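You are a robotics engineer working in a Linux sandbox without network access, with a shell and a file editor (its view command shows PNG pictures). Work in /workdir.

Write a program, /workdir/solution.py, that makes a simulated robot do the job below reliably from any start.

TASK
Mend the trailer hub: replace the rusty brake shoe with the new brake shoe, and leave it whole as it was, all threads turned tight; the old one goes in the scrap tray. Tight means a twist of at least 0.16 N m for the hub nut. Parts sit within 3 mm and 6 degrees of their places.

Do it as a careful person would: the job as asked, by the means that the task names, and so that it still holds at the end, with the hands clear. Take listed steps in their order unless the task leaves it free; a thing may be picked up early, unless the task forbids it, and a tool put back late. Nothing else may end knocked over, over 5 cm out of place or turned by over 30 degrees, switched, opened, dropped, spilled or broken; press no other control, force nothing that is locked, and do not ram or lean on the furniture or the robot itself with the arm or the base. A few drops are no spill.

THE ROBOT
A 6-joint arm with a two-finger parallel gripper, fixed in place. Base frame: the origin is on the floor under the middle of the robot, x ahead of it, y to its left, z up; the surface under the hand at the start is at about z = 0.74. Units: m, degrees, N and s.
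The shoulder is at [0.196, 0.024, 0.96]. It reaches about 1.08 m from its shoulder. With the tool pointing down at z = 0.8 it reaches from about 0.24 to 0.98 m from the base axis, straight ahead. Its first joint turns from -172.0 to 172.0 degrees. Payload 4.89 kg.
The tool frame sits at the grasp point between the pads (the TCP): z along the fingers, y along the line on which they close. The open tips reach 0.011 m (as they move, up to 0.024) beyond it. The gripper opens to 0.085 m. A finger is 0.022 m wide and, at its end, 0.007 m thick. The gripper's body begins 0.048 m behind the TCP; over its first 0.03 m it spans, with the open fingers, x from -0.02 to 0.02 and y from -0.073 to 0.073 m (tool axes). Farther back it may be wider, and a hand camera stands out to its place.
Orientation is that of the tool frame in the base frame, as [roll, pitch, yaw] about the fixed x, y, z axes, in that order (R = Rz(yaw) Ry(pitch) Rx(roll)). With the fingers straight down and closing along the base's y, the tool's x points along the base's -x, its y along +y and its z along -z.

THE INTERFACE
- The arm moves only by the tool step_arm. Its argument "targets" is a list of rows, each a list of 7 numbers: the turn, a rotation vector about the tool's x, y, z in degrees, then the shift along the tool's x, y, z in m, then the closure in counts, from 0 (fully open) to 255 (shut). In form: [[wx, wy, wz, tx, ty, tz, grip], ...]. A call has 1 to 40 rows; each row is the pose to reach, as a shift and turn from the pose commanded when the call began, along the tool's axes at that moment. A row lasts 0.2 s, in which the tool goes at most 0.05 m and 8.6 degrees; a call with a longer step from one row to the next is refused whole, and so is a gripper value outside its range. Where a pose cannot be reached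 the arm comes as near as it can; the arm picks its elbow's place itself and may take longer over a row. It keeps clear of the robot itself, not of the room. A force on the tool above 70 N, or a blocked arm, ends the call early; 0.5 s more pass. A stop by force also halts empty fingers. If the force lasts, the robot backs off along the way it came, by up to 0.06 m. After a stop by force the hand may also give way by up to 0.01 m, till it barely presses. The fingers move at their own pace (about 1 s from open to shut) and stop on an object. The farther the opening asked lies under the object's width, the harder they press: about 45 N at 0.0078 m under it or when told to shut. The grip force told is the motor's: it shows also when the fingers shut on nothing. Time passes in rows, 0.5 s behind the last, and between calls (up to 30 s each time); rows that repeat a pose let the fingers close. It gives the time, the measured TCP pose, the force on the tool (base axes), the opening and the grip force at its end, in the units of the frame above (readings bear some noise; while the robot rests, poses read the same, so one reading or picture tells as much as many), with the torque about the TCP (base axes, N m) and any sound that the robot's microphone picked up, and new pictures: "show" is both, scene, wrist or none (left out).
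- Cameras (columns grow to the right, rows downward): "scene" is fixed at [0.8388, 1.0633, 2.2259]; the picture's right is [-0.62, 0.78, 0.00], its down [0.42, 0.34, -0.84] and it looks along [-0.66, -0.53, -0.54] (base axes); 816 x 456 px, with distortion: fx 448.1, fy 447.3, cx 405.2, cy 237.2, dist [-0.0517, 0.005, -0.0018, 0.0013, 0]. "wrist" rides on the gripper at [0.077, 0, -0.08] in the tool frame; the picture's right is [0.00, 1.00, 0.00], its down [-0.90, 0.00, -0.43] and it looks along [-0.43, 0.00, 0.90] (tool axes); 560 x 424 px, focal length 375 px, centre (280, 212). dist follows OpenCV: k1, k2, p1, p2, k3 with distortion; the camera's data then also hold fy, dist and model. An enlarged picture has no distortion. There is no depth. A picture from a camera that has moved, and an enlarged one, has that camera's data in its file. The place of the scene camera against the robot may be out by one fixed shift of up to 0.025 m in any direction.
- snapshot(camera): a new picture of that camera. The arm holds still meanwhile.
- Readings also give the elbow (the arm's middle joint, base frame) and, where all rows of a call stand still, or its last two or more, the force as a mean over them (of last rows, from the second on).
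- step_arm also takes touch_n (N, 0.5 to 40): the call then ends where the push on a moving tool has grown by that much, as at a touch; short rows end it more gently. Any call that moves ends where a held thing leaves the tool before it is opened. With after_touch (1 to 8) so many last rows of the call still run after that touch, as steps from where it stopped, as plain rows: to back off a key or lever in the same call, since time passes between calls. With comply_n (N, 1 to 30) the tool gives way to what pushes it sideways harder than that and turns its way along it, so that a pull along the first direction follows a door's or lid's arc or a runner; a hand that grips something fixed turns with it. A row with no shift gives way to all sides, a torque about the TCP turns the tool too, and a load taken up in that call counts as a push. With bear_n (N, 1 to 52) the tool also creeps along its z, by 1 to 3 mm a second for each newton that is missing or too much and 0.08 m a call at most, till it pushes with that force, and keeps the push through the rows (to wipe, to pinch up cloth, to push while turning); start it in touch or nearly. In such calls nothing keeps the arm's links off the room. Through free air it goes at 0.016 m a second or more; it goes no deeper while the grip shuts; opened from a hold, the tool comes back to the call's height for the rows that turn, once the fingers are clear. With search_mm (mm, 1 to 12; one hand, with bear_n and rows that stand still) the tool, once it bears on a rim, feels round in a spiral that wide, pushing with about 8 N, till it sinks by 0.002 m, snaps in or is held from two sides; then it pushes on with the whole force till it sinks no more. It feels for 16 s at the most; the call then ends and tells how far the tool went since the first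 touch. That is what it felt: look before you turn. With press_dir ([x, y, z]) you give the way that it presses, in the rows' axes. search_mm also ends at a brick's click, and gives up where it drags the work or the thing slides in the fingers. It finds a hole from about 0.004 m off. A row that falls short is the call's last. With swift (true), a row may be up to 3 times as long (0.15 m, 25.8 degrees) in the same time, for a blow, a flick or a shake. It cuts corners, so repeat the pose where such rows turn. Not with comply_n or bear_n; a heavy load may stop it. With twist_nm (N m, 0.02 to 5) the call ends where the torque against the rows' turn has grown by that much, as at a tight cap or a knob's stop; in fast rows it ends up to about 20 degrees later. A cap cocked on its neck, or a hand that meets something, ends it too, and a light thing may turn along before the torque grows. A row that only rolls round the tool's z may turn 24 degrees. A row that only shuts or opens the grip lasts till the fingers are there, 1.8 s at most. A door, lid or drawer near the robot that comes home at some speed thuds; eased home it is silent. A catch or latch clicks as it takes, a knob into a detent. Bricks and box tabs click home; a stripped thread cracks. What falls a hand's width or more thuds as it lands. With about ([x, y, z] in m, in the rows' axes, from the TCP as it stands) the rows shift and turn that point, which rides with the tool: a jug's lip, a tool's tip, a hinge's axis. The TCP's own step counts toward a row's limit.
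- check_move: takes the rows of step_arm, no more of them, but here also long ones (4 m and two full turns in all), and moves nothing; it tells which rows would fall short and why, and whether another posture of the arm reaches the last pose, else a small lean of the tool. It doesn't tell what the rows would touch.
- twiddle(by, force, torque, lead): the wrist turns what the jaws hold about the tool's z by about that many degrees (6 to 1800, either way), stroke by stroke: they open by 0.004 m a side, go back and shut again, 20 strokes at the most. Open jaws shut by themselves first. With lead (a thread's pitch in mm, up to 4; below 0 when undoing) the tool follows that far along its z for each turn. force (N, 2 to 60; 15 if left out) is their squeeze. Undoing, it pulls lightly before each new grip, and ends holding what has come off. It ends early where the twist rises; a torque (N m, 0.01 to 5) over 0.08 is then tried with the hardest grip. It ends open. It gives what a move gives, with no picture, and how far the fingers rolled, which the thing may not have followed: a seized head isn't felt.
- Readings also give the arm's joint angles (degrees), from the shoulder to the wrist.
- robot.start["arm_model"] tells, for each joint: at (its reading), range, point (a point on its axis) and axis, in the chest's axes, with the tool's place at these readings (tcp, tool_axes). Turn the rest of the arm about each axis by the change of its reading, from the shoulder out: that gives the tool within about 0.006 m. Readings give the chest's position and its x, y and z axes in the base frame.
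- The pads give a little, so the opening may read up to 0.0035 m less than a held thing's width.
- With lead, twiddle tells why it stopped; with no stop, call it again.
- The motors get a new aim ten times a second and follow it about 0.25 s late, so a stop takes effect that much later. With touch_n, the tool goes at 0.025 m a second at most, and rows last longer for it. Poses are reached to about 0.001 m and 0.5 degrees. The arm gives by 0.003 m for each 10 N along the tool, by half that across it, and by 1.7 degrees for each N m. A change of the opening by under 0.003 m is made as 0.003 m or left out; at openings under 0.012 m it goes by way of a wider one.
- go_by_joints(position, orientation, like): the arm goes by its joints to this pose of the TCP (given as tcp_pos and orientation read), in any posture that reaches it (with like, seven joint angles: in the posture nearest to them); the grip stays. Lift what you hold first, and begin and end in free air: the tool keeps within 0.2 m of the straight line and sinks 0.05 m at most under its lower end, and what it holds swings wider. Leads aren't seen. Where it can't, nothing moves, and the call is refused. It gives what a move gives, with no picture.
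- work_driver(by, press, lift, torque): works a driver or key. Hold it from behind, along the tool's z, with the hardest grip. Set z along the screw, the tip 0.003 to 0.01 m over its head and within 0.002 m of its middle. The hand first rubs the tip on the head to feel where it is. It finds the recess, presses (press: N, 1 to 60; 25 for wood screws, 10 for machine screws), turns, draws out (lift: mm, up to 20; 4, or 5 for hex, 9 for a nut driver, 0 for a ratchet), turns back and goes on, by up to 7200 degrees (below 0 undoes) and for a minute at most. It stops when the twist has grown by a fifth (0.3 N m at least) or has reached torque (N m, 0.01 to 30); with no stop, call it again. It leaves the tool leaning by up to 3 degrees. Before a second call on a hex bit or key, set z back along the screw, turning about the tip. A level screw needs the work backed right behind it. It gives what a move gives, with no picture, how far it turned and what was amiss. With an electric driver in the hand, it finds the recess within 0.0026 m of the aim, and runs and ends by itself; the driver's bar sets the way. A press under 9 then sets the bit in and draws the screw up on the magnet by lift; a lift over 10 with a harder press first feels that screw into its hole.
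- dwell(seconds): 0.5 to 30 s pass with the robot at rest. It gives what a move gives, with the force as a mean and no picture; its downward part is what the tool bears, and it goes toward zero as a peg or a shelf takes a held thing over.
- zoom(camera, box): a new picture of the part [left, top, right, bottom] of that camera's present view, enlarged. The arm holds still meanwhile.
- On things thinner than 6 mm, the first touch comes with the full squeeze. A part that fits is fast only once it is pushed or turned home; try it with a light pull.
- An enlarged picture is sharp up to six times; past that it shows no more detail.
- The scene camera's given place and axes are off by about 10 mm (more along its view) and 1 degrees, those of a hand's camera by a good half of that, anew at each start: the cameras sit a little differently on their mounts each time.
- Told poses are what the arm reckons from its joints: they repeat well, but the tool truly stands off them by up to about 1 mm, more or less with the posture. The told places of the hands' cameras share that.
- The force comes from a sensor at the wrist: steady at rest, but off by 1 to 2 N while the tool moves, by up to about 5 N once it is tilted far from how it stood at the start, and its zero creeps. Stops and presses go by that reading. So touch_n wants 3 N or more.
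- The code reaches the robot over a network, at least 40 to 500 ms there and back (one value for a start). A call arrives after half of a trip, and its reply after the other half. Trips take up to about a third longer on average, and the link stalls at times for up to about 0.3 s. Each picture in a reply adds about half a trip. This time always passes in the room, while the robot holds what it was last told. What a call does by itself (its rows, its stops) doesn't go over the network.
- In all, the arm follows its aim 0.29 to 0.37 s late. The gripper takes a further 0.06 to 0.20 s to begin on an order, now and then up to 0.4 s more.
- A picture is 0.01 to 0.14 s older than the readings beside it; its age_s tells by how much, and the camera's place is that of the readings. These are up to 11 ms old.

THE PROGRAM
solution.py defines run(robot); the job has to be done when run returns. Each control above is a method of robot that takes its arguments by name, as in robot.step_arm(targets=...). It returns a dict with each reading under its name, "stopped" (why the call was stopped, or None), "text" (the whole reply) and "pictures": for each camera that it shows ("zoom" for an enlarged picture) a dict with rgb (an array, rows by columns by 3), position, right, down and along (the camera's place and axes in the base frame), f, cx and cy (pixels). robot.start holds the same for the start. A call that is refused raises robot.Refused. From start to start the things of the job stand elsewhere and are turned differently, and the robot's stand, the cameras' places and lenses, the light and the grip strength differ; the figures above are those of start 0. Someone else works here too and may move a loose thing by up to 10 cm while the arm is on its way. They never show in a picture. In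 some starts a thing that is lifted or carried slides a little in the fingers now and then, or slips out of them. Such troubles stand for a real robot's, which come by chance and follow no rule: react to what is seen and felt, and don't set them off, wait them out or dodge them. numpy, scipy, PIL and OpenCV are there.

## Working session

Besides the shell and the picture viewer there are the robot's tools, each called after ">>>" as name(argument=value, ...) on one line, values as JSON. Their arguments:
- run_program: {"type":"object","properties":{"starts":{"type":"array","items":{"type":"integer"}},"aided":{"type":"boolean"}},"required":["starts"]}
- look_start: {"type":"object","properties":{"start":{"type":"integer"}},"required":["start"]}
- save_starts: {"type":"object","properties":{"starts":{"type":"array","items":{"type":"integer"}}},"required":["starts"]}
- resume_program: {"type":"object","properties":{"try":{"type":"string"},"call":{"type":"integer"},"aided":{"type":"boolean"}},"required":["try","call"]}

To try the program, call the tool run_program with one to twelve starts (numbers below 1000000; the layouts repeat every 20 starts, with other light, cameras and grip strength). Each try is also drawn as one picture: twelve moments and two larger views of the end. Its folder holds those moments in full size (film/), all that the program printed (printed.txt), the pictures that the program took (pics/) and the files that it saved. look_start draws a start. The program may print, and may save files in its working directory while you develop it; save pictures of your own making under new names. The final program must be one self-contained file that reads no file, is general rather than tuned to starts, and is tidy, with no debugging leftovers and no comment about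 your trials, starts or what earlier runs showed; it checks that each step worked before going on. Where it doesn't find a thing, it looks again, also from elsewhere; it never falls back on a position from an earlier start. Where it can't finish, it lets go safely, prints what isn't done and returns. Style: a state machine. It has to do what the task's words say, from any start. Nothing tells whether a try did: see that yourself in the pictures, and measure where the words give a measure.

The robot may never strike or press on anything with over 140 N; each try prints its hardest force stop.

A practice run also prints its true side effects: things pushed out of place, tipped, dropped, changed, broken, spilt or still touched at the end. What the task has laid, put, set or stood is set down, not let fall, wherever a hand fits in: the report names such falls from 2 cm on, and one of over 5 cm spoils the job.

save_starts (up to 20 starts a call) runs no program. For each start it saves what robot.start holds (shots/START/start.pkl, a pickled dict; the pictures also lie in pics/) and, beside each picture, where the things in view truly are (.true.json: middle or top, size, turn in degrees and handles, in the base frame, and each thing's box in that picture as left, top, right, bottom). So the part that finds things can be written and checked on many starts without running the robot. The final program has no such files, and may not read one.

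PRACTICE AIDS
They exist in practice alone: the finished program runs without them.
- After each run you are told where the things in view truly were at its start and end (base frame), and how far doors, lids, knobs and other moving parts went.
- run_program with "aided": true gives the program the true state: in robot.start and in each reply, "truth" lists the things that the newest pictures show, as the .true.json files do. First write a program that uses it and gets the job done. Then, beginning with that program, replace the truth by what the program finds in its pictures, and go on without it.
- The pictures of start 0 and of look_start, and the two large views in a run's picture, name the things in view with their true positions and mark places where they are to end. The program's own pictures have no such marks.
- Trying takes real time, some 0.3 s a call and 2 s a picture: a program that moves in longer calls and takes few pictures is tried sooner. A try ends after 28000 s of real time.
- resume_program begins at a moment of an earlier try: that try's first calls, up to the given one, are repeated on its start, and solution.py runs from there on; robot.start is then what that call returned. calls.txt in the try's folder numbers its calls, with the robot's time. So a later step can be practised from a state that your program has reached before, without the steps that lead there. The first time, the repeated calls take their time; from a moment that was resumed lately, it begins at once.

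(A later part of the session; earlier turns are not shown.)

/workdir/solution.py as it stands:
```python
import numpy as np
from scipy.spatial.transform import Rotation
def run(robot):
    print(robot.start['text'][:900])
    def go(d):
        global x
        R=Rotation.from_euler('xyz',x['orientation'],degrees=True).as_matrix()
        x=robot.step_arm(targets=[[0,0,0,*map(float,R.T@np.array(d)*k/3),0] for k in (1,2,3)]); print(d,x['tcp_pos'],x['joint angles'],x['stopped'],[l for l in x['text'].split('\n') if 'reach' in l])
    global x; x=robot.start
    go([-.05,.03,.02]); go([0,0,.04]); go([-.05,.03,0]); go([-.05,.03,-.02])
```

```bash
cd /workdir && cat src/f_job.py
```

```text
# ---------------------------------------------------------------- the job

class State(Enum):
    NEXT = auto()
    FIND_HUB = auto()
    CALIBRATE = auto()
    SURVEY = auto()
    LOCATE = auto()
    APPROACH = auto()
    GRIP = auto()
    LOOSEN = auto()
    SET_DOWN = auto()
    INSERT = auto()
    PRESS = auto()
    TIGHTEN = auto()
    RECOVER = auto()
    DONE = auto()


class Goal(Enum):
    HUB = "measure the hub"
    BRAKE = "measure the brake"
    FOUND = "find the {}"
    PARKED = "take off the {}"
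    SCRAPPED = "scrap the {}"
    FITTED = "fit the {}"


BENCH_TOP = 0.745   # roughly; a touch on the hub gives the true level
ROUNDS = 20         # how often one step of the plan may be begun


class Job:
    """Each state is the method of its name, which returns the next state."""

    def __init__(self, robot):
        self.robot, self.arm = robot, Arm(robot)
        self.mount = np.zeros(6)
        self.hub = self.bench = None
        self.dust_cap, self.drum, self.tray = DustCap(), Drum(), Tray()
        self.old_shoe, self.new_shoe = RustyShoe(), Shoe()
        self.hub_parts = [self.dust_cap, Nut(), Washer(), Bearing(), self.drum]
        self.springs = [ReturnSpring(1), ReturnSpring(-1)]
        self.brake_parts = [SteadyCap(), SteadySpring(), *self.springs]
        self.plan = [(Goal.HUB, None), (Goal.FOUND, self.tray), (Goal.FOUND, self.new_shoe),
                     *((Goal.PARKED, part) for part in self.hub_parts), (Goal.BRAKE, None),
                     *((Goal.PARKED, part) for part in self.brake_parts),
                     (Goal.FOUND, self.tray), (Goal.SCRAPPED, self.old_shoe), (Goal.FITTED, self.new_shoe),
                     *((Goal.FITTED, part) for part in self.brake_parts[::-1] + self.springs + self.hub_parts[::-1])]
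        self.step = -1
        self.goal = self.part = self.view = self.grasp = self.hold = None
        self.rounds = self.presses = 0
        self.mirages, self.misses = [], []      # places where the part proved not to be, and grasps that failed

    def run(self):
        state = State.NEXT
        try:
            while state is not State.DONE:
                try:
                    state = getattr(self, state.name.lower())()
                except (Trouble, self.robot.Refused) as trouble:
                    print(f"{self.describe(self.goal, self.part)}: {trouble}")
                    self.count_round()
                    state = State.RECOVER
            print("The hub has its new shoe and is whole again; the rusty shoe is in the scrap tray.")
        except GiveUp as reason:
            print(f"Giving up: {reason}. Not done:", "; ".join(self.describe(*step) for step in self.plan[self.step:]))
        self.withdraw()

    @staticmethod
    def describe(goal, part):
        return goal.value.format(part and part.name)

    def count_round(self):
        self.rounds += 1
        if self.rounds > ROUNDS:
            raise GiveUp("too many attempts")

    def first_state(self):
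        return {Goal.HUB: State.FIND_HUB, Goal.BRAKE: State.SURVEY}.get(self.goal, State.LOCATE)

    # ---- moving and looking

    @property
    def facing(self):
        return self.hub.yaw + 90

    def move(self, tool, gap=None):
        arm = self.arm
        opening = arm.opening if gap is None else gap
        if arm.aim.is_near(tool) and opening < arm.opening + 0.003:
            places = [tool.centre]
        else:
            places = self.bench.route(arm.aim, tool, max(opening, arm.opening), self.part, self.hold)
        arm.go(places, tool.axes, gap=gap)

    def look(self):
        self.view = View(self.robot.snapshot(camera="wrist")["pictures"]["wrist"], self.mount)
        return self.view

    def look_from(self, place, yaw):
        """A picture from this place or from one nearer to the robot; None where there is none."""
        for inward in (0, 0.04, 0.08, 0.14):
            tool = self.bench.over(Pose(place + polar(inward, heading(self.arm.base - place)), down(yaw)))
            if self.arm.reaches(tool):
                self.move(tool, FULL_OPENING)
                return self.look()
        return None

    def lookouts(self, part):
        """Places and yaws to look for a part from: over where it should be, then all over the pan."""
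        last = self.hub.point([*part.spot, 0])
        if part.pose is not None:
            last = part.pose.point(part.middle)
            height = max(self.bench.level + (0.19 if span(last, self.hub.centre) < 0.09 else 0.135), last[2] + 0.04 + part.radius)
            yield at_height(last, height), part.side
            for spin in (0, 90, -90):
                yield at_height(last + polar(0.03, self.facing + spin), height + 0.04), self.facing + spin
        tour = [(u, 0.11, 90) for u in (-0.33, -0.17, 0, 0.17, 0.33)] + [(-0.08, -0.08, 180), (0.08, -0.08, 0)]
        tour += [(u, 0.24, 90) for u in (-0.2, 0.1, 0.35)]
        for u, v, yaw in sorted(tour, key=lambda stop: span(self.hub.point([*stop[:2], 0]), last) + (stop[1] > 0.2)):
            yield self.hub.point([u, v, 0.23]), self.hub.yaw + yaw

    @staticmethod
    def confirm(view, part):
        """Whether a picture shows a part on its seat or where it was left."""
        if part.seat is not None and part.off_seat(part.pose) < 0.04:
            pose = part.fit([view], part.seat, 0.001, spin=part.spin)
            if pose.match > part.least_match and part.sits(pose):
                part.note_face(view, pose)
                part.pose = part.face_up(Pose(part.seat.centre, pose.axes))
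                part.sure, part.seated = True, part.pose.tilt < 90
                return True
        if part.sure and not part.seated:
            pose = part.fit([view], part.pose, 0.002, spin=3)
            if pose.match > 0.7 and span(pose.centre, part.pose.centre) < 0.005:
                part.pose = pose
                return True
        return False

    def sight(self, part):
        """Looks from place to place till a part is plain to see; failing that, takes the best find."""
        finds = []
        for place, yaw in list(self.lookouts(part)):
            view = self.look_from(place, yaw)
            if view is None:
                continue
            if part.pose is not None and self.confirm(view, part):
                return
            finds += [(pose, view, yaw) for pose in self.bench.search(view, part, self.mirages) if pose.match > 0.62][:1]
            if finds and finds[-1][0].match > 0.82:
                break
        if not finds:
            self.mirages, self.rounds = [], self.rounds + ROUNDS // 3
            raise Trouble(f"the {part.name} is nowhere to be seen")
        pose, self.view, part.side = max(finds, key=lambda find: find[0].match + find[0].merit)
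        part.pose, part.sure, part.seated = part.face_up(pose), False, False

    # ---- states that measure

    def next(self):
        self.step += 1
        if self.step == len(self.plan):
            return State.DONE
        self.goal, self.part = self.plan[self.step]
        self.rounds = self.presses = 0
        self.mirages, self.misses = [], []
        return self.first_state()

    def find_hub(self):
        """Swings the hand round the robot, high up and looking outward, till it sees the hub."""
        arm = self.arm
        first = heading(arm.aim.centre - arm.base)
        for swing in np.array([0, 35, -35, 70, -70, 105, -105]) * (1 if first < 0 else -1):
            here = arm.aim.centre - arm.base
            arc = [arm.base + polar(np.hypot(*here[:2]), bearing, here[2]) for bearing in np.linspace(heading(here), first + swing, 4)]
            way = arc + [at_height(arm.base + polar(0.5, first + swing), BENCH_TOP + 0.42)], down(first + swing + 180, -12)
            if not arm.can_go(*way):
                continue
            arm.go(*way, gap=FULL_OPENING)
            poses = search(self.look(), Hub(), [BENCH_TOP], lambda points, _: abs(span(points, arm.base) - 0.7) < 0.3)
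            if poses and poses[0].score > 0.33:
                self.hub = upright(at_height(poses[0].centre, BENCH_TOP), heading(arm.base - poses[0].centre) - 90)
                return State.CALIBRATE
        raise Trouble("it is nowhere to be seen")

    def sight_face(self):
        """A picture with the drum's face in it, turned by the quarter that puts its y nearest to the hub's."""
        view, drum = self.look(), self.drum
        faces = search(view, drum, [BENCH_TOP + drum.home[2] - drum.foot], lambda points, _: span(points, self.hub.centre) < 0.11)
        if not faces or faces[0].score < 0.36:
            return view, None
        return view, Pose(faces[0].centre, faces[0].axes @ turn("z", 90 * round(wrap(self.hub.yaw - faces[0].yaw) / 90)))

    def calibrate(self):
        """Finds the hub's place and the camera's from the bolt holes, and feels for the level."""
        arm, drum, cap = self.arm, self.drum, self.dust_cap
        arm.go([self.hub.point([0, 0.06, 0.3])], down(self.facing))
        _, face = self.sight_face()
        if face is None:
            raise Trouble("that was not the hub")
        self.hub, sightings = upright(at_height(face.centre, BENCH_TOP), face.yaw), []
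        for yaw, v, height in ((90, 0, 0.28), (200, 0, 0.28), (200, 0, 0.2), (90, -0.05, 0.22), (90, 0, 0.2), (-10, 0, 0.2), (-10, 0, 0.28)):
            tool = Pose(self.hub.point([0, v, height]), down(self.hub.yaw + yaw))
            if arm.can_roll(tool) and arm.can_go([tool.centre], tool.axes):
                arm.go([tool.centre], tool.axes)
                view, face = self.sight_face()
                for hole in BOLT_HOLES if face else ():
                    found = fit([view], Look("light", ring(0.0056, 0, 24, hole=True)), upright(face.point(hole)), 0.0008)
                    sightings += [(view, hole, view.project(found.centre))] * int(found.match > 0.95)
        if len(sightings) < 10:
            raise Trouble("too few bolt holes are in sight")
        _, face, _ = calibrate(sightings, self.hub.shifted(drum.home[2] * UP))
        top = at_height(face.centre, BENCH_TOP + cap.home[2] + cap.top + tip_reach(0.01))
        arm.go([top + 0.025 * UP], down(self.facing), gap=0.01)
        if not arm.feel(top - 0.02 * UP):
            raise Trouble("the dust cap is not there")
        level = BENCH_TOP + arm.pose.centre[2] - top[2]
        arm.rise(0.03)
        mount, face, error = calibrate(sightings, face.shifted((level - BENCH_TOP) * UP))
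        if error > 0.8:
            raise Trouble("the pictures of the hub do not agree")
        self.mount, self.hub = mount, upright(at_height(face.centre, level), face.yaw)
        things = [part.mount(self.hub, self.facing, self.facing) for part in self.hub_parts]
        self.bench = Bench(self.hub, things + [self.tray, self.new_shoe], drum)
        return State.NEXT

    def survey(self):
        """Finds the rusty side of the open brake, and the brake's frame from its two steady caps."""
        caps, rust = [], []
        for half in (0, 180):
            side = self.hub.carry(upright([0, 0, 0], half))
            view = self.look_from(side.point([0, 0, 0.185 + 0.01 * self.rounds]), side.yaw)
            if view is None:
                raise Trouble("the brake cannot be looked at")
            caps.append(SteadyCap().fit([view], side.carry(upright(SteadyCap.home)), 0.0015))
            rust.append(self.old_shoe.fit([view], side.carry(upright(Shoe.home)), 0.001, spin=1).match)
        if max(rust) < min(rust) + 0.25 or min(cap.match for cap in caps) < 0.6:
            raise Trouble("the brake does not look as it should")
        rusty, sound = caps if rust[0] > rust[1] else caps[::-1]
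        yaw = heading(rusty.centre - sound.centre)
        brake = upright(at_height(rusty.centre, self.bench.level) - polar(SteadyCap.home[0], yaw), yaw)
        opposite = upright(brake.centre, yaw + 180)
        shoe_pose = self.new_shoe.pose
        for part in [*self.brake_parts, self.old_shoe, self.new_shoe]:
            turned = part in self.springs and abs(wrap(yaw - self.hub.yaw)) > 90
            part.mount(opposite if turned else brake, self.facing, yaw)
        self.new_shoe.pose, self.new_shoe.side, self.new_shoe.seated = shoe_pose, self.facing, False
        self.bench.things += [*self.brake_parts, self.old_shoe, Block().mount(brake, 0, 0)]
        self.bench.things += [kind().mount(opposite, 0, 0) for kind in (Shoe, SteadyCap, SteadySpring, Block)]
        return State.NEXT

    def locate(self):
        """Finds the part, and sees whether the step is done."""
        self.count_round()
        self.sight(self.part)
        return self.verdict()

    def verdict(self):
        part = self.part
        if self.goal is Goal.FOUND:
            return State.NEXT
        if self.goal is Goal.PARKED:
            return State.NEXT if part.sure and self.bench.is_aside(part) else State.APPROACH
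        if self.goal is Goal.SCRAPPED:
            return State.NEXT if part.sure and self.is_scrapped() else State.APPROACH
        if part.seated and (part.fast or not (part.press or isinstance(part, Nut))):
            return State.NEXT
        return State.PRESS if part.seated and part.press and self.presses < 2 else State.APPROACH

    def is_scrapped(self):
        view, tray, shoe = self.view, self.tray, self.part
        if span(shoe.pose.centre, tray.pose.centre) < 0.2 and tray.fit([view], tray.pose, 0.001).match < 0.6:
            self.sight(tray)
            self.view = view
        return (abs(tray.pose.local(shoe.pose.point(shoe.hull))[:, :2]) < tray.half[:2]).all()

    # ---- states that handle a part

    def choose_grasp(self):
        part, posts = self.part, self.bench.posts(self.part)
        wanted, misses = (part.hand, []) if part.seated else (part.side, self.misses)

        def room(grasp):
            return 1 if part.seated else hand_room(grasp.tool, grasp.opening, posts)

        def cost(grasp):
            tool, lack = grasp.tool, max(0, 0.006 - room(grasp))
            slant = part.righting(tool.relate(part.pose))[0][1]
            failed = sum(4 * miss.is_near(tool) + (miss.axes[:, 1] @ tool.axes[:, 1]) ** 8
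                         for miss in misses if span(miss.centre, tool.centre) < 0.02)
            detour = self.goal is Goal.FITTED and not grasp.fits
            return (grasp.cost + 800 * lack + 2000 * max(0, lack - 0.008) + failed + 1.2 * detour
                    + slant / (30 if slant < 60 or part.sways else 8) + abs(wrap(yaw_of(tool.axes) - wanted)) / 180)

        grasps, ground = part.grasps(part.pose), part.pose.centre[2] - part.depth(part.pose.axes)
        grasps += [grasp.leaned(lean, ground) for grasp in grasps for lean in (-30, -15, 20, 40) if grasp.tool.tilt > 175]
        grasps.sort(key=cost)
        if misses or room(grasps[0]) < 0.002:
            random = np.random.default_rng(len(misses))
            grasps = sorted(grasps + [grasp.nudged(random) for grasp in grasps[:15] * 40], key=cost)
        for grasp in grasps:
            if self.lead_in(grasp) and self.arm.reaches(grasp.tool):
                return grasp
        raise GiveUp(f"the {part.name} is out of reach")

    def lead_in(self, grasp):
        """The nearest pose back along the fingers that is clear of everything; None where there is none."""
        part, tool, posts = self.part, grasp.tool, self.bench.posts(self.part)
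        height = tip_reach(grasp.width) - tool.local(part.pose.point(part.hull))[:, 2].min()
        poses = (tool.shifted(-back * tool.axes[:, 2]) for back in np.clip(height, 0.005, 0.04) + np.arange(0.01, 0.1, 0.01))
        return next((pose for pose in poses if part.seated or hand_room(pose, grasp.opening, posts) > 0.002), None)

    def measure(self, views):
        """The pose that the views bear out best; where it is in doubt, every view is searched for others."""
        part = self.part

        def settle(guess, source):
            free = part.fit(views, triangulate(views, part.look_at(guess.axes), guess, source), 0.0015, 0.002, 3, 4, rounds=28)
            flat = part.fit(views, self.bench.rest_near(part, free), 0.001, spin=2)
            return Pose(flat.centre, flat.axes, flat.match, flat.score / 0.88) if flat.score > 0.88 * free.score else free

        poses = [settle(part.pose, views[0])]
        if poses[0].match < 0.85 or part.slant(poses[0].axes) > 0.1:
            poses += [settle(guess, view) for view in views for guess in self.bench.search(view, part, self.mirages)[:4]
                      if guess.match > 0.55]
        return max(poses, key=lambda pose: pose.merit)

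    def approach(self):
        """Measures a loose part from near by and from two sides."""
        part, views = self.part, [self.view]
        self.grasp = self.choose_grasp()
        if part.seated:
            return State.GRIP
        tools = [self.bench.over(Pose(self.grasp.tool.centre + 0.045 * UP, down(yaw_of(self.grasp.tool.axes) + spin)))
                 for spin in (0, 60, -60, 120, -120, 180)]
        tools.sort(key=lambda tool: round(4 * self.bench.hidden(part, tool)))
        for tool in list(islice(filter(self.arm.reaches, tools), 2))[::-1]:
            self.move(tool, FULL_OPENING)
            views.append(self.look())
        pose = self.measure(views)
        matches = [part.fit([view], pose, 0.0003, rounds=2).match for view in views]
        part.sure, part.side = min(max(matches[:-1], default=0), matches[-1]) > 0.45, yaw_of(self.arm.aim.axes)
        if not part.sure:
            self.distrust()
            raise Trouble("it is not where it seemed to be")
        part.note_face(views[-1], pose)
        part.pose = part.face_up(pose)
        part.seated = part.sits(pose) and abs(pose.centre[2] - part.seat.centre[2]) < 0.002 and part.pose.tilt < 4
        state = self.verdict()
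        if state is not State.APPROACH:
            return state
        self.grasp = self.choose_grasp()
        return State.GRIP

    def distrust(self):
        """Leaves the place where the part seemed to be out of the next search."""
        self.part.sure = False
        self.mirages.append(np.r_[self.part.anchor(self.part.pose), 0.006])

    def grip(self):
        part, arm, tool = self.part, self.arm, self.grasp.tool
        back = -tool.axes[:, 2]
        try:
            self.move(self.lead_in(self.grasp), self.grasp.opening)
            arm.feel(tool.centre, way=back)
            short = (arm.pose.centre - tool.centre) @ back
            if short > 0.004:
                raise Trouble("the fingers met something on their way")
            arm.close(self.grasp.width, part.squeeze)
        except Trouble:
            self.misses.append(tool)
            if len(self.misses) % 3 == 0 and not part.seated and part.pose.match < 0.85:
                self.distrust()
            raise
        self.hold = tool.shifted(short * back).relate(part.pose)
        return State.LOOSEN

    def loosen(self):
        """Draws the part straight off its pin, or out from under the brake."""
        part, arm = self.part, self.arm
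        part.sure = part.seated = part.fast = False
        if not self.grasp.lifts:
            arm.go([arm.aim.centre + polar(0.025, heading(part.pose.centre - self.hub.centre))], pace=0.003)
            self.let_go(arm.aim.carry(self.hold), yaw_of(arm.aim.axes))
            return State.LOCATE
        if part.off_seat(part.pose) < 0.006:
            if isinstance(part, Nut):
                self.unscrew()
            elif part.press:
                arm.rise(0.012, pace=0.001)
            height = arm.aim.carry(self.hold).centre[2] - part.seat.centre[2]
            arm.rise(max(part.entry + 0.008 - height, 0.002), pace=0.012)
            if part.way_out is not None:
                arm.go([arm.aim.centre + part.way_out * UP, arm.aim.centre + part.seat.axes @ part.way_out], pace=0.02)
        else:
            arm.rise(0.015, pace=0.008)
        return State.INSERT if self.goal is Goal.FITTED and self.grasp.fits else State.SET_DOWN

    def unscrew(self):
        """Turns the nut stroke by stroke, till a light pull lifts it."""
        nut, arm = self.part, self.arm
        for _ in range(12):
            back = nut.period * np.floor((arm.roll_limit - 1 - arm.roll) / nut.period)
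            if back > 0:
                arm.least_width = None
                arm.spin(-back, gap=nut.opening)
                arm.close(nut.width, nut.squeeze)
            stroke = nut.period * np.floor((arm.roll_limit - 1 + arm.roll) / nut.period)
            arm.spin(stroke, nut.pitch * stroke / 360)
            before = arm.pose.centre[2]
            arm.push(-0.004)
            if arm.pose.centre[2] > before + 0.0025:
                return
            arm.push(0.004)
        arm.least_width = None
        raise Trouble("it does not come off")

    def carry(self, tool):
        """Moves the held part; a shoe goes low round the brake, its ends turned away from the bench's edge."""
        if isinstance(self.part, Shoe):
            axes = down(yaw_of(tool.axes) + self.facing - tool.carry(self.hold).yaw)
            for place in self.bench.round_hub(self.arm.aim.centre, tool.centre):
                if self.arm.reaches(Pose(place, axes)):
                    self.move(Pose(place, axes))
        self.move(tool)

    def tool_for(self, pose):
        """The tool's pose that puts the held part at this one."""
        axes = pose.axes @ self.hold.axes.T
        return Pose(pose.centre - axes @ self.hold.centre, axes)

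    def scrap_berths(self):
        tray, shoe = self.tray.pose, self.part
        place = at_height(tray.centre, self.bench.level + Tray.floor + shoe.foot) + polar(0.01, heading(self.arm.base - tray.centre))
        tools = [self.tool_for(upright(place - polar(0.0485, yaw), yaw)) for yaw in (tray.yaw, tray.yaw + 180)]
        return sorted(tools, key=lambda tool: abs(wrap(yaw_of(tool.axes) - self.facing)))

    def choose_berth(self, blocked):
        berths = self.bench.berths(self.part, self.hold, self.grasp.opening)
        if self.goal is Goal.SCRAPPED and blocked is None and self.part.slant(down(0) @ self.hold.axes) < 25:
            berths = chain(self.scrap_berths(), berths)
        for tool in islice((tool for tool in berths if blocked is None or span(tool.centre, blocked) > 0.08), 150):
            if self.arm.reaches(tool) and self.arm.reaches(Pose(tool.carry(self.hold).point(self.part.middle) + 0.03 * UP, down(self.facing))):
                return tool
        raise GiveUp(f"there is no room for the {self.part.name}")

    def set_down(self):
        """Lowers the part till it rests; if it meets something too early, tries another place."""
        part, arm, blocked = self.part, self.arm, None
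        while True:
            tool = self.choose_berth(blocked)
            self.carry(tool.shifted(0.035 * UP))
            arm.feel(tool.centre - 0.01 * UP)
            if blocked is not None or arm.pose.centre[2] < tool.centre[2] + 0.009:
                break
            blocked = tool.centre
            arm.rise(0.03)
        pose = tool.carry(self.hold)
        if part.up is not None:
            part.up = pose.axes[:, 2]
        self.let_go(self.bench.rest_near(part, pose), yaw_of(tool.axes))
        return State.LOCATE

    def let_go(self, pose, side):
        self.part.pose, self.part.side, self.part.sure, self.hold = pose, side, True, None
        self.arm.release(self.grasp.opening, 0.04)

    def seat_tool(self):
        """The tool's pose with the held part on its seat, turned as near to the usual yaw as its shape allows."""
        part = self.part
        spin = wrap(part.hand - yaw_of(self.tool_for(part.seat).axes))
        if part.period:
            spin = part.period * round(spin / part.period)
        tool = self.tool_for(Pose(part.seat.centre, turn("z", spin) @ part.seat.axes))
        if np.hypot(*tool.axes[:2, 2]) > np.sin(np.radians(7)):
            raise Trouble("it hangs askew in the fingers")
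        return tool

    def gauge(self):
        """Sees how the part sits in the fingers."""
        part, tool = self.part, self.arm.pose
        expected = tool.carry(self.hold)
        sight = [self.look()], part.look_held(self.hold)
        pose = fit(*sight, expected, 0.001, spin=float(part.sways))
        if part.sways:
            free = fit(*sight, pose, 0.001, 0.001, 1, 3, rounds=24)
            pose = pose if pose.score > 0.93 * free.score else free
        slid = np.linalg.norm(pose.point(part.nose) - expected.point(part.nose))
        if pose.match < 0.35 or slid > (0.005 if part.sways else 0.0015) or abs(self.arm.opening - self.grasp.width) > 0.003:
            raise Trouble("it has slid in the fingers")
        self.hold = tool.relate(pose if part.sways else expected.shifted(0.6 * (pose.centre - expected.centre)))

    def insert(self):
        """Lowers the part onto its seat; where it catches, follows the side push or feels round."""
        part, arm = self.part, self.arm
        above = self.seat_tool().shifted((part.entry + 0.012) * UP)
        if part.way_out is not None:
            self.carry(above.shifted(part.seat.axes @ part.way_out))
            arm.go([above.centre + part.way_out * UP, above.centre], pace=0.02)
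        self.move(above)
        self.gauge()
        part.find_seat(self.view)
        tool = self.seat_tool()
        self.move(tool.shifted((part.entry + 0.008) * UP))
        free, aside = arm.force, np.zeros(3)

        def height():
            return arm.pose.centre[2] - tool.centre[2]

        for attempt in range(10):
            arm.feel(tool.centre + aside - 0.004 * UP)
            if height() > part.proud:
                arm.push(0.0025)
            on_pin = attempt >= 4 and height() < min(part.entry - 0.006, 0.02)
            if height() <= part.proud or on_pin:
                break
            push = arm.force - free
            if push[2] > 3:
                side = np.hypot(*push[:2])
                aside = aside + 0.0007 * at_height(push, 0) / side if side > 1.2 else polar(0.001 + 0.00015 * attempt, 137 * attempt)
                arm.rise(0.007)
        else:
            raise Trouble("it does not go onto its seat")
        if isinstance(part, Nut):
            return State.TIGHTEN
        self.let_go(part.seat, part.gaze)
        return State.PRESS if part.press else State.LOCATE

    def press(self):
        """Presses the part home with the fingertips."""
        part, arm = self.part, self.arm
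        self.presses += 1
        top = part.seat.centre + (part.top + tip_reach(part.press)) * UP - polar(part.ahead, part.hand)
        self.move(Pose(top + 0.016 * UP, down(part.hand)), part.press)
        if arm.feel(top - 0.003 * UP) and arm.pose.centre[2] < top[2] + 0.009:
            arm.sounds = ""
            for depth in (0.011, 0.007):
                arm.push(depth)
                if "snap" in arm.sounds:
                    break
            part.fast = "snap" in arm.sounds if part.clicks else arm.pose.centre[2] < top[2] + 0.0012
        arm.go([top + 0.025 * UP], pace=0.01)
        return State.LOCATE

    def tighten(self):
        nut, arm = self.part, self.arm
        tool = self.seat_tool()
        nut.fast = arm.screw(nut.pitch, nut.torque) and arm.pose.centre[2] < tool.centre[2] + 0.0045
        self.let_go(nut.seat, nut.gaze)
        return State.LOCATE

    def recover(self):
        """Gets the hand clear; what it still holds is set down, to be taken anew."""
        part, arm = self.part, self.arm
        arm.ease()
        if arm.holding:
            arm.rise(0.02, pace=0.01)
            return State.SET_DOWN
        if self.hold is not None:
            fallen = arm.pose.carry(self.hold)
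            part.pose = Pose(at_height(fallen.centre, self.bench.level + part.foot), fallen.axes)
            part.side, part.up, self.hold = yaw_of(arm.aim.axes), None, None
        arm.release(max(arm.opening, self.grasp.opening if self.grasp else 0), 0.04)
        return self.first_state()

    def withdraw(self):
        """Sets down what the hand still holds, and lifts the hand clear."""
        arm = self.arm
        for move in (lambda: arm.holding and arm.feel(at_height(arm.aim.centre, self.bench.level)),
                     lambda: arm.release(min(arm.opening + 0.012, FULL_OPENING), 0.1)):
            try:
                move()
            except (Trouble, self.robot.Refused) as trouble:
                print(f"While withdrawing: {trouble}")


def run(robot):
    Job(robot).run()
```

```bash
cd /workdir && cat mk.sh ed.py lg.py && ls runs | tail -15; cat dev.py
```

```text
#!/bin/bash
cat src/*.py > full.py
if [ "$1" = final ]; then cp full.py solution.py; else cat full.py dev.py $@ > solution.py; fi
python -c "import solution"
def rep(f,a,b):
    s=open('src/'+f).read(); assert s.count(a)==1,(f,a,s.count(a)); open('src/'+f,'w').write(s.replace(a,b))
def between(f,a,b,new):
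    s=open('src/'+f).read(); i=s.index(a); j=s.index(b,i); open('src/'+f,'w').write(s[:i]+new+s[j:])
import sys,re,glob
# lg.py run-pattern [steps...] : one line for each plain step, detail for the chosen ones
for r in sorted(glob.glob('runs/'+sys.argv[1])):
    try: T=open(r+'/log.txt').read()
    except Exception: print(r,'no log'); continue
    S=re.split(r'(?m)^#',T)[1:]; print('==',r[5:],T.strip().split('\n')[-1]); want=sys.argv[2:]
    for s,nx in zip(S,S[1:]+['t=0']):
        L=s.strip().split('\n'); n=L[0].split()[0]; dt=float(re.search(r't=(\d+)',nx)[1])-float(re.search(r't=(\d+)',L[0])[1])
        tr=[l.split(': ')[-1] if not l.startswith(('SKIP','Giving')) else l[:90] for l in L[1:] if not l.startswith((' ','END','The hub'))]; g=sum('GRIP' in l for l in L); ins=sum(l.startswith('      in') for l in L)
        if n in want:
            print('#'+L[0]); k=0
            for l in L[1:]:
                if l.startswith('      in'): k+=1; last=l; continue
                if k: print(f'   {k}x',last.strip()); k=0
                if re.search('unreachable|left the tool|  RECOVER|heard: pop',l): continue
                print(re.sub(r' 0\.[0-3]\d/-?0\.\d+d[\d.]+t\d+','',l).replace('true tilt','tt').replace('0.','.')[:170])
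        elif not want and (tr or g>1 or ins>4 or s.count('PRESS')>1): print(' #'+L[0].split(' t=')[0],f'{dt:.0f}s g{g} i{ins}','; '.join(re.sub(r'DROP .* at','DROP',t).replace('it has left the fingers','left').replace('the fingers met something on their way','met').replace('it is not where it seemed to be','mirage').replace('the fingers have not closed on it','noclose') for t in tr))
050_start175
050_start185
051_start300
051_start301
051_start302
051_start303
051_start304
051_start305
051_start306
051_start307
051_start308
051_start309
051_start310
051_start311
052_start303


# ================================================================ practice only
import pickle, sys, time, traceback, base64, builtins
LOG=[]; DIGEST=[]
def print(*a):
    s=' '.join(map(str,a)); LOG.append(s)
    if not s.startswith((' ','#')): DIGEST.append(s[:150])
DROP=None   # function (job, random) -> path length at which to let go
SKIP=False; CAP=1400
class Spy:
    def __init__(s,r):
        s.r=r; s.start=r.start; s.Refused=r.Refused; s.n=0; s.t=0; s.truth=[]; s.k=0; s.job=None; s.state=''; s.drop=None; s.dropped=set()
        s.rng=np.random.default_rng(int(r.start['pictures']['wrist']['rgb'].sum()) if r.start.get('pictures') and 'wrist' in r.start['pictures'] else 0)
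    def inject(s,k):
        rows=np.array(k['targets']); d=np.cumsum(np.linalg.norm(np.diff(np.vstack([np.zeros(3),rows[:,3:6]]),axis=0),axis=1))
        if d[-1]<=s.drop: s.drop-=d[-1]; return None
        i=int(np.argmax(d>s.drop)); s.drop=None; j=s.job; s.dropped.add(j.step); shut=k['targets'][-1][6]
        opened=int(255*(1-min(j.grasp.width+.009,FULL_OPENING)/FULL_OPENING)); T=[list(r) for r in k['targets'][:min(i+3,38)]]; T+=[list(T[-1])]
        for r in T[i:]: r[6]=opened
        s.r.step_arm(targets=T); x=s.r.step_arm(targets=[[0,0,0,0,0,0,shut]]); s.n+=1
        print(f'DROP {j.part.name} at',mm(j.hub.local(j.arm.aim.point(rows[i,3:6])))); return {**x,'stopped':'the thing left the tool'}
    def __getattr__(s,name):
        def call(**k):
            s.n+=1; j=s.job; x=None
            if s.n>CAP or s.k>CAP/5: raise RuntimeError('call cap')
            if name=='step_arm' and s.drop is not None and j.arm.holding and 'touch_n' not in k and sys._getframe(2).f_code.co_name=='go': x=s.inject(k)
            x=x or getattr(s.r,name)(**k); s.t=x.get('t',s.t)
            if name=='snapshot':
                s.truth=x.get('truth') or []; p=dict(x['pictures']['wrist']); p['rgb']=cv2.imencode('.jpg',p['rgb'][:,:,::-1],[1,96,cv2.IMWRITE_JPEG_SAMPLING_FACTOR,cv2.IMWRITE_JPEG_SAMPLING_FACTOR_444])[1]
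                st=lambda P:None if P is None else (P.centre,P.axes)
                pickle.dump((p,{k:v for k,v in j.arm.now.items() if k not in('pictures','truth')},s.truth,dict(mount=j.mount,hub=st(j.hub),hold=st(j.hold),seat=st(j.part and j.part.seat),pose=st(j.part and j.part.pose))),open(f"v{s.k:03d}_{s.state}_{(j.part.name if j.part else '').replace(' ','-')}.pkl",'wb')); s.k+=1
            elif name!='check_move':
                h=[l for l in x['text'].split('\n') if l.startswith('heard')]; st=x['stopped'] or ''
                if h or (st and 'as much as' not in st) or name=='twiddle' or np.linalg.norm(x['force'])>25 and s.state!='PRESS': print(f'      [{s.n}]',name,h,st[:70],'F',x['force'],'w',x['grip_width'],'at',mm(j.hub.local(np.array(x['tcp_pos']))) if j.hub else '')
                if s.state=='INSERT' and ('touch_n' in k or sys._getframe(2).f_code.co_name=='push'):
                    L=sys._getframe(3).f_locals
                    if 'free' in L: print('      in',mm(np.array(x['tcp_pos'])-L['tool'].centre,1),np.round(x['force']-L['free'],1))
            elif 'every row is in reach' not in x['text']: print('      unreachable',mm(j.hub.local(j.arm.aim.point(k['targets'][-1][3:6]))) if j.hub else '',x['text'][:90].replace('\n',' '))
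            return x
        return call
def mm(v,d=0): return '('+' '.join(f'{x*1000:.{d}f}' for x in v)+')'
OFF={'brake drum':[0,0,-.012],'return spring':[0,0,-.005],'new brake shoe':[.0475,0,0],'rusty brake shoe':[.0475,0,0]}
def versus(spy,part,pose):
    c=pose.point(OFF.get(part.name,[0,0,0])); o=[o for o in spy.truth if o['name']==part.name.replace('new ','') and 'centre' in o]
    if not o: return 'no truth'
    o=min(o,key=lambda o:np.linalg.norm(o['centre']-c)); return f"err{mm(c-o['centre'])} true tilt {o['tilt']}"
_fit=fit; FITS=[]
def fit(views,look,pose,*a,**k):
    p=_fit(views,look,pose,*a,**k)
    if sys._getframe(2).f_code.co_name in('confirm','survey','is_scrapped','<listcomp>') and sys._getframe(3).f_code.co_name!='search' or sys._getframe(1).f_code.co_name=='gauge': FITS.append(f'{p.match:.2f}/{p.score:.2f}d{np.linalg.norm(p.centre-pose.centre)*1000:.1f}t{p.tilt:.0f}')
    return p
_search=search
def search(view,part,levels,possible):
    R=_search(view,part,levels,possible); FITS.append('S['+' '.join(f'{p.match:.2f}/{p.score:.2f}' for p in R[:1])+']'); return R
_calibrate=calibrate
def calibrate(s,g):
    R=_calibrate(s,g); FITS.append(f'n{len(s)} rms{R[2]:.2f} mount{mm(R[0][:3],1)}{np.degrees(R[0][3:]).round(2)}'); return R
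def instrument(spy,J):
    for st in State:
        n=st.name.lower()
        if not hasattr(Job,n): continue
        def w(f,st):
            def g():
                spy.state=st.name; k=spy.k; FITS.clear()
                try: return f()
                except GiveUp as e:
                    if not SKIP or J.bench is None or J.arm.holding: raise
                    print('SKIP',J.describe(J.goal,J.part),e); J.part.pose=None if J.part is not J.drum else J.part.pose; J.part.seated=False; return State.NEXT
                finally:
                    p=J.part
                    if st is State.NEXT:
                        print(f'#{J.step} {J.describe(J.goal,p)} t={spy.t:.0f} call={spy.n}'); open('log.txt','w').write('\n'.join(LOG)+'\n')
                        D={k:v for k,v in J.__dict__.items() if k not in('robot','arm','view') and not callable(v)}; A={k:v for k,v in J.arm.__dict__.items() if k not in('robot','now')}
                        try: open(f'ck{J.step:02d}_{spy.n}.ck','wb').write(dumps((D,A)))
                        except Exception as e: print(' no checkpoint',e)
                    elif st in(State.LOCATE,State.APPROACH) and FITS:
                        print(f'  {st.name} v{k}',*FITS,*(('seated' if p.seated else mm(J.hub.local(p.pose.point(p.nose)))+f' tilt {p.pose.tilt:.0f}',versus(spy,p,p.pose)) if p.pose else ()))
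                    elif st is State.CALIBRATE: print('  CAL',*FITS,'level %.4f'%J.hub.centre[2],versus(spy,J.drum,J.hub.shifted(.0825*UP)))
                    elif st is State.GRIP:
                        print(f'  GRIP w={J.arm.opening} yaw {wrap(yaw_of(J.grasp.tool.axes)-J.hub.yaw):.0f} lean {180-J.grasp.tool.tilt:.0f} cost {J.grasp.cost:.1f} fits {J.grasp.fits} short {-1000*J.grasp.tool.local(J.arm.pose.centre)[2]:.0f}')
                        spy.drop=DROP(J,spy.rng) if DROP and J.step not in spy.dropped else None
                    elif st in(State.PRESS,State.TIGHTEN): print(' ',st.name,'fast',p.fast)
                    elif FITS or st in(State.SET_DOWN,State.RECOVER): print(f'  {st.name} v{k}',*FITS,mm(J.hub.local(J.arm.pose.centre)) if J.hub else '')
            return g
        setattr(J,n,w(getattr(J,n),st))
def dumps(x):
    import io
    class P(pickle.Pickler):
        def persistent_id(s,o): return ('c',o.__name__) if isinstance(o,type) and globals().get(o.__name__) is o and o.__module__==Job.__module__ else ('g',o.name) if isinstance(o,Goal) else None
    b=io.BytesIO(); P(b).dump(x); return b.getvalue()
def loads(b):
    import io
    class U(pickle.Unpickler):
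        def persistent_load(s,i): return globals()[i[1]] if i[0]=='c' else Goal[i[1]]
    return U(io.BytesIO(b)).load()
CHECKPOINT=None
def prepare(J,spy): pass
def run(robot):
    spy=Spy(robot)
    if CHECKPOINT:
        D,A=loads(base64.b64decode(CHECKPOINT)); spy.start={**robot.start,'arm_model':{'point':[[0,0,0]],'tcp':[0,0,0],'axis':[[0,0,1]]*2,'range':[[0,175]]*7},'chest position':np.zeros(3)}
    J=spy.job=Job(spy)
    if CHECKPOINT: J.__dict__.update(D); J.arm.__dict__.update(A); J.step-=1
    instrument(spy,J); prepare(J,spy)
    try: J.run()
    except Exception: print(traceback.format_exc()); DIGEST.append(traceback.format_exc()[-600:])
    print('END t',spy.t,'calls',spy.n); open('log.txt','w').write('\n'.join(LOG)+'\n')
    builtins.print('\n'.join(DIGEST[-3:]))
```

```bash
cd /workdir && sed -n 298,335p src/c_parts.py; cat h2.py; cat mock2.py | head -80
```

```text
        self.way_out = np.array([side * 0.1, side * 0.02, 0.028])

    def look_held(self, hold):
        """The hooks, which stand out beside the fingers."""
        return Look("red", self.look.outline[abs(self.look.outline[:, 0]) > 0.033])

    def find_seat(self, view):
        """Between the holes in the shoes, which look dark, or bright where they catch the light."""
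        holes = []
        for guess in (upright(self.seat.point([x, 0, -0.0055])) for x in (-0.0435, 0.0435)):
            found = max((fit([view], Look("light", ring(0.003, 0, 16, hole=dark)), guess) for dark in (True, False)),
                        key=lambda pose: pose.score)
            holes.append(found.centre if found.match > 0.6 else guess.centre)
        self.seat = upright(np.mean(holes, axis=0) + 0.0055 * UP, heading(holes[1] - holes[0]))

    def grasps(self, pose):
        """By the ends of the coil, over the wires; else across the coil or by a hook, to get it into the open."""
        grasps = [pinch(pose.point([x, 0, 0]) - 0.003 * UP, down(pose.yaw + half), 2 * self.girth, 0.02, 2 + 50 * abs(x), False)
                  for x, half in product((0, -0.012, 0.012), (0, 180))]
        for way, lean, ahead in product((-1, 1), range(-30, 31, 10), (0, -0.007, 0.007)):
            axes = astride(way * pose.axes[:, 0]) @ turn("y", lean)
            tip = max(self.tip, 0.0045 * pose.axes[:, 2] @ axes[:, 2] + 0.0022)
            if tip < 0.0035:
                grasps.append(pinch(pose.centre - axes @ [ahead, 0, tip], axes, self.width, self.opening,
                                    abs(lean) / 20 + 200 * abs(ahead), pose.tilt < 8 and not lean and not ahead))
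        for x in (-0.0433, 0.0433):
            if pose.tilt > 125:
                grasps += [pinch(pose.point([x, 0, -0.011]) + polar(ahead, yaw, z), down(yaw), 0.0024, 0.013, 3 + 150 * z, False)
                           for ahead, z, yaw in product((-0.007, 0.007), (-0.004, 0), pose.yaw + np.arange(0, 360, 45))]
            elif pose.tilt > 60:
                grasps += [pinch(pose.point([x, 0, -0.018]) - 0.005 * UP, down(pose.yaw + yaw), 0.0024, 0.013, 8, False, False)
                           for yaw in (-90, 90)]
        return grasps


ARC = spokes(30, -67, 67)


import sys,re
from h0 import *
from multiprocessing import Pool
def one(fs):
    V=[loadf(f) for f in fs]; name=name_of(V[0]); p,b,me=setup(V[-1],name)
    if me is None: return None
    J=Job.__new__(Job); J.part,J.bench,J.mirages=p,b,[]
    t=time.time()
    if FRESH:
        R=[r for r in b.search(V[0],p,[]) if r.match>.7]
        if not R: return name,f'{fs[0]} not found',False,0
        p.pose=p.face_up(R[0])
    else: p.pose=V[1].pose
    e0=err(name,p.pose,me)
    r=J.measure(V); t=time.time()-t; e=err(name,r,me)
    ms=[p.fit([view], r, 0.0003, rounds=2).match for view in V]
    return name,f"{fs[0][5:-4].replace('_start',' '):46} tt{me['tilt']:3} {t:4.1f}s {mm(e0)}->{mm(e,1)} t{r.tilt:.0f} {r.match:.2f}/{r.score:.2f} {np.round(ms,2)}", np.linalg.norm(e)<.0025 and abs(min(r.tilt,180-r.tilt)-min(me['tilt'],180-me['tilt']))<6,t
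FRESH=sys.argv[2]=='fresh'
if __name__=='__main__':
    S=[]
    for pat in sys.argv[3:]:
        d,_,part=pat.partition(':')
        for run in sorted(glob.glob('runs/'+d)):
            F=sorted(glob.glob(run+'/v*.pkl'))
            for i,f in enumerate(F):
                if 'APPROACH' in f and 'LOCATE' in F[i-1] and part in f: S.append([F[i-1],f]+[g for g in F[i+1:i+2] if 'APPROACH' in g])
    with Pool(2) as P: R=[r for r in P.map(one,S,1) if r]
    for n in dict.fromkeys(r[0] for r in R):
        rs=[r for r in R if r[0]==n]; print(n,sum(r[2] for r in rs),'/',len(rs),'%.1fs'%np.mean([r[3] for r in rs]))
        for r in rs:
            if not r[2] or sys.argv[1]=='all': print('   ',r[1])
import sys,pickle,glob,time
G={'__name__':'builtins'}; exec(compile(open('/workdir/solution.py').read(),'solution.py','exec'),G); globals().update(G)
#.write(''.join(open(f).read() for f in sorted(glob.glob('src/*.py'))))
class R:
    class Refused(Exception): pass
    def __init__(s,n):
        s.start=pickle.load(open(f'shots/{n}/start.pkl','rb')); s.P=Pose(np.array(s.start['tcp_pos']),Rotation.from_euler('xyz',s.start['orientation'],degrees=True).as_matrix())
        s.t=0; s.calls=0; s.w=FULL_OPENING; s.j6=s.start['joint angles'][6]; s.j1=s.start['joint angles'][0]; s.turned=0; s.pics=0; s.room=1
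    def rep(s,stopped=None,text=''):
        return {'t':s.t,'stopped':stopped,'text':text,'tcp_pos':s.P.centre,'orientation':Rotation.from_matrix(s.P.axes).as_euler('xyz',degrees=True),'force':[0,0,0],'grip_width':s.w,'joint angles':[s.j1,0,0,0,0,0,s.j6]}
    def step_arm(s,targets,touch_n=None):
        s.calls+=1; P0=s.P; prev=P0
        assert 1<=len(targets)<=40
        for r in targets:
            P=P0.carry(Pose(np.array(r[3:6]),Rotation.from_rotvec(r[:3],degrees=True).as_matrix())); d=prev.relate(P); rv=Rotation.from_matrix(d.axes).as_rotvec(degrees=True)
            assert np.linalg.norm(d.centre)<=.05 and (np.linalg.norm(rv)<=8.6 or np.linalg.norm(rv[:2])<.01 and abs(rv[2])<=24),(d,rv)
            j1=J.arm.posture(P)[0]; s.j6+=wrap(j1-s.j1)-wrap(yaw_of(P.axes)-yaw_of(prev.axes)); s.j1=j1; assert abs(s.j6)<175.5,s.j6
            w=FULL_OPENING*(1-r[6]/255)
            if J.grasp and s.state in('GRIP','LOOSEN','INSERT','SET_DOWN'): w=max(w,J.grasp.width)
            s.t+=.2+abs(w-s.w)*10; s.w=w; prev=P
            if J.bench and not touch_n and s.state not in('PRESS','LOOSEN'):
                room=hand_room(P,w,J.bench.posts(J.part))
                if room<s.room: s.room=room
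        s.t+=.8; s.P=prev
        if touch_n and s.state!='GRIP':
            s.P=prev.shifted({'CALIBRATE':.02,'SET_DOWN':.01,'INSERT':.004,'PRESS':.003}[s.state]*UP); return s.rep('changed by as much as was asked')
        if s.state=='PRESS': return s.rep(None,'heard: snap')
        return s.rep()
    def check_move(s,targets):
        s.calls+=1; s.t+=.3; P=s.P.point(targets[-1][3:6]); return {'t':s.t,'text':'every row is in reach' if span(P,J.arm.base)<.9 else 'no'}
    def twiddle(s,**k): s.t+=60; s.w=.045; return s.rep('rose to the torque')
    def snapshot(s,camera):
        s.pics+=1; s.t+=.5; p=dict(s.start['pictures']['wrist']); p['position']=s.P.point([.077,0,-.08]); A=s.P.axes
        p['right'],p['down'],p['along']=A@[0,1,0],A@[-.9,0,-.43],A@[-.43,0,.9]; return {'pictures':{'wrist':p}}
HUB=upright([.665,-.283,.745],45)
def fit_(views,look,pose,*a,**k):
    ok=not(look.colour=='rust' and r.state=='SURVEY' and abs(wrap(pose.yaw-45))<90); return Pose(pose.centre,pose.axes,1.*ok,1.*ok)
def search_(view,part,levels,possible):
    possible(view.position+view.rays(np.array([[100.,100],[200,200]]))*.2,levels[0])
    p={None:HUB.carry(upright([0,0,.0825])),'brake drum':HUB.carry(upright([0,0,.0825])),'scrap tray':HUB.carry(upright([.335,.075,.015])),'new brake shoe':HUB.carry(upright(np.array([.19,.06,.0165])-polar(.0485,SY),SY))}[part.name]; p.match=p.score=1; return [p]
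SY=float(sys.argv[1]) if len(sys.argv)>1 else 200
G['_fit']=fit_; G['_search']=search_; G['_calibrate']=lambda s,g:(np.zeros(6),g,.2)
r=R(1); import os; os.makedirs('/tmp/mk',exist_ok=True); os.chdir('/tmp/mk')
def prep(j,spy):
    global J; J=j; R.state=property(lambda s:spy.state)
G['prepare']=prep; G['run'](r)
```

```bash
cd /workdir && python lg.py '051*'; grep -n -B3 -A1 "out of reach" runs/051_start303/log.txt | cut -c1-200 | head -70; tail -12 runs/051_start308/log.txt | cut -c1-220; cat h0.py
```

```text
== 051_start300 END t 829.8 calls 510
== 051_start301 END t 837.7 calls 511
== 051_start302 END t 958.6 calls 514
 #25 fit the hub nut 172s g1 i1 mirage
== 051_start303 END t 153.3 calls 102
 #4 take off the hub nut -88s g0 i0 out of reach; out of reach; out of reach; out of reach; out of reach; out of reach; out of reach; out of reach; out of reach; out of reach; Giving up: too many attempts. Not done: take off the hub nut; take off the thrust washer; ; out of reach
== 051_start304 END t 1016.7 calls 505
== 051_start305 END t 999.2 calls 531
 #26 fit the dust cap 70s g2 i1 left
== 051_start306 END t 1028.3 calls 518
 #22 fit the brake drum 59s g1 i10 
== 051_start307 END t 885.2 calls 516
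== 051_start308 END t 914.5 calls 791
 #14 scrap the rusty brake shoe -327s g18 i0 left; left; Giving up: too many attempts. Not done: scrap the rusty brake shoe; fit the new brake shoe
== 051_start309 END t 901.0 calls 518
 #18 fit the steady spring 60s g2 i1 noclose
== 051_start310 END t 890.6 calls 527
 #26 fit the dust cap 70s g2 i1 it has slid in the fingers
== 051_start311 END t 965.2 calls 598
 #15 fit the new brake shoe 102s g2 i1 left
 #25 fit the hub nut 200s g3 i1 it has slid in the fingers; it has slid in the fingers
14-#4 take off the hub nut t=88 call=52
15-  LOCATE v13 0.68/0.31d0.6t0 S[0.79/0.57] 0.60/0.26d0.3t0 S[0.88/0.49] (-115 -151 17) tilt 58 no truth
16-      unreachable (-115 -151 211) would fall short: row 16 (row 16: joint 3 at its end (1 is at the shoulder); short by 0.01
17:take off the hub nut: the arm was stopped: out of reach
18-  RECOVER v15 (-120 -87 308)
19:take off the hub nut: the arm was stopped: out of reach
20-  RECOVER v15 (-123 -86 311)
21:take off the hub nut: the arm was stopped: out of reach
22-  RECOVER v15 (-124 -86 312)
23:take off the hub nut: the arm was stopped: out of reach
24-  RECOVER v15 (-124 -85 312)
25:take off the hub nut: the arm was stopped: out of reach
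26-  RECOVER v15 (-124 -85 313)
27:take off the hub nut: the arm was stopped: out of reach
28-  RECOVER v15 (-124 -85 314)
29:take off the hub nut: the arm was stopped: out of reach
30-  RECOVER v15 (-124 -84 314)
31:take off the hub nut: the arm was stopped: out of reach
32-  RECOVER v15 (-124 -84 314)
33:take off the hub nut: the arm was stopped: out of reach
34-  RECOVER v15 (-124 -85 312)
35:take off the hub nut: the arm was stopped: out of reach
36-  RECOVER v15 (-124 -85 313)
37-Giving up: too many attempts. Not done: take off the hub nut; take off the thrust washer; take off the small bearing; take off the brake drum; measure the brake; take off the steady cap; take off t
38:While withdrawing: the arm was stopped: out of reach
39-END t 153.3 calls 102
      unreachable (335 70 169) would fall short: row 3, 4, 5, 6 (row 3: joint 3 at its end (1 is at the shoulder); short 
      unreachable (307 99 169) would fall short: row 4 (row 4: joint 3 at its end (1 is at the shoulder); short by 0.009 
  LOCATE v111 1.00/0.35d0.4t0 0.33/0.11d3.5t2 S[0.92/0.45] (173 11 16) tilt 0 no truth
      unreachable (335 71 169) would fall short: row 4, 5, 6, 7 (row 4: joint 3 at its end (1 is at the shoulder); short 
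      unreachable (307 99 169) would fall short: row 5 (row 5: joint 3 at its end (1 is at the shoulder); short by 0.008 
  APPROACH v113 0.00/0.00d0.7t2 S[0.92/0.45] (172 11 16) tilt 0 no truth
  GRIP w=0.0069 yaw 120 lean 0 cost 0.0 fits False short -0
      unreachable (328 77 50) would fall short: row 4 (row 4: joint 3 at its end (1 is at the shoulder); short by 0.011 
      unreachable (349 52 48) would fall short: row 13, 14, 15, 16, 17, 18, 19 (row 13: joint 3 at its end (1 is at the 
  SET_DOWN v116 (147 20 84)
Giving up: too many attempts. Not done: scrap the rusty brake shoe; fit the new brake shoe; fit the return spring; fit the return spring; fit the steady spring; fit the steady cap; fit the return spring; fit the return s
END t 914.5 calls 791
from u0 import *
OFF={'brake drum':[0,0,-.012],'return spring':[0,0,-.005],'new brake shoe':[.0485,0,0],'rusty brake shoe':[.0485,0,0]}
KIND={'dust cap':DustCap,'hub nut':Nut,'thrust washer':Washer,'small bearing':Bearing,'brake drum':Drum,'steady cap':SteadyCap,'steady spring':SteadySpring,'return spring':lambda:ReturnSpring(1),'new brake shoe':Shoe,'rusty brake shoe':RustyShoe,'scrap tray':Tray}
def name_of(v): return v.name.split('_')[-1][:-4].replace('-',' ')
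def true_of(v,name,near=None):
    n={'new brake shoe':'brake shoe'}.get(name,name)
    o=[o for o in v.truth if o['name']==n and 'centre' in o]
    if not o: return None
    near=np.array(v.now['tcp_pos']) if near is None else near
    return min(o,key=lambda o:span(o['centre'],near))
def setup(v,name):
    """a bench as the program would have it; kin from truth"""
    part=KIND[name](); hub=v.hub; drum=Drum().mount(hub,0,0) if name!='brake drum' else part
    if v.seat is not None: part.seat=v.seat; part.hand=part.side=part.gaze=hub.yaw+90
    o=tru(v,'brake drum')
    if name!='brake drum':
        if o is None: drum.pose=hub.carry(upright([-.26,-.045,.0505])); drum.seated=False
        else: drum.pose=upright(np.array(o['centre'])+.012*UP,o['yaw']); drum.seated=span(o['centre'],hub.centre)<.01
    things=[part,drum]; me=true_of(v,name)
    for o in v.truth:
        n={'brake shoe':'new brake shoe'}.get(o['name'],o['name'])
        if o is me or n not in KIND or n=='brake drum' or 'centre' not in o: continue
        t=KIND[n](); t.pose=upright(o['centre'],o['yaw']); t.pose=t.pose.shifted(-t.pose.axes@np.array(OFF.get(n,[0,0,0.]))); things.append(t)
    if not drum.seated:
        things+=[Block().mount(hub,0,0),Block().mount(hub.carry(upright([0,0,0],180)),0,0)]
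    part.pose=v.pose
    return part,Bench(hub,things,drum),me
def err(name,pose,o): return pose.point(OFF.get(name,[0,0,0]))-o['centre']
```

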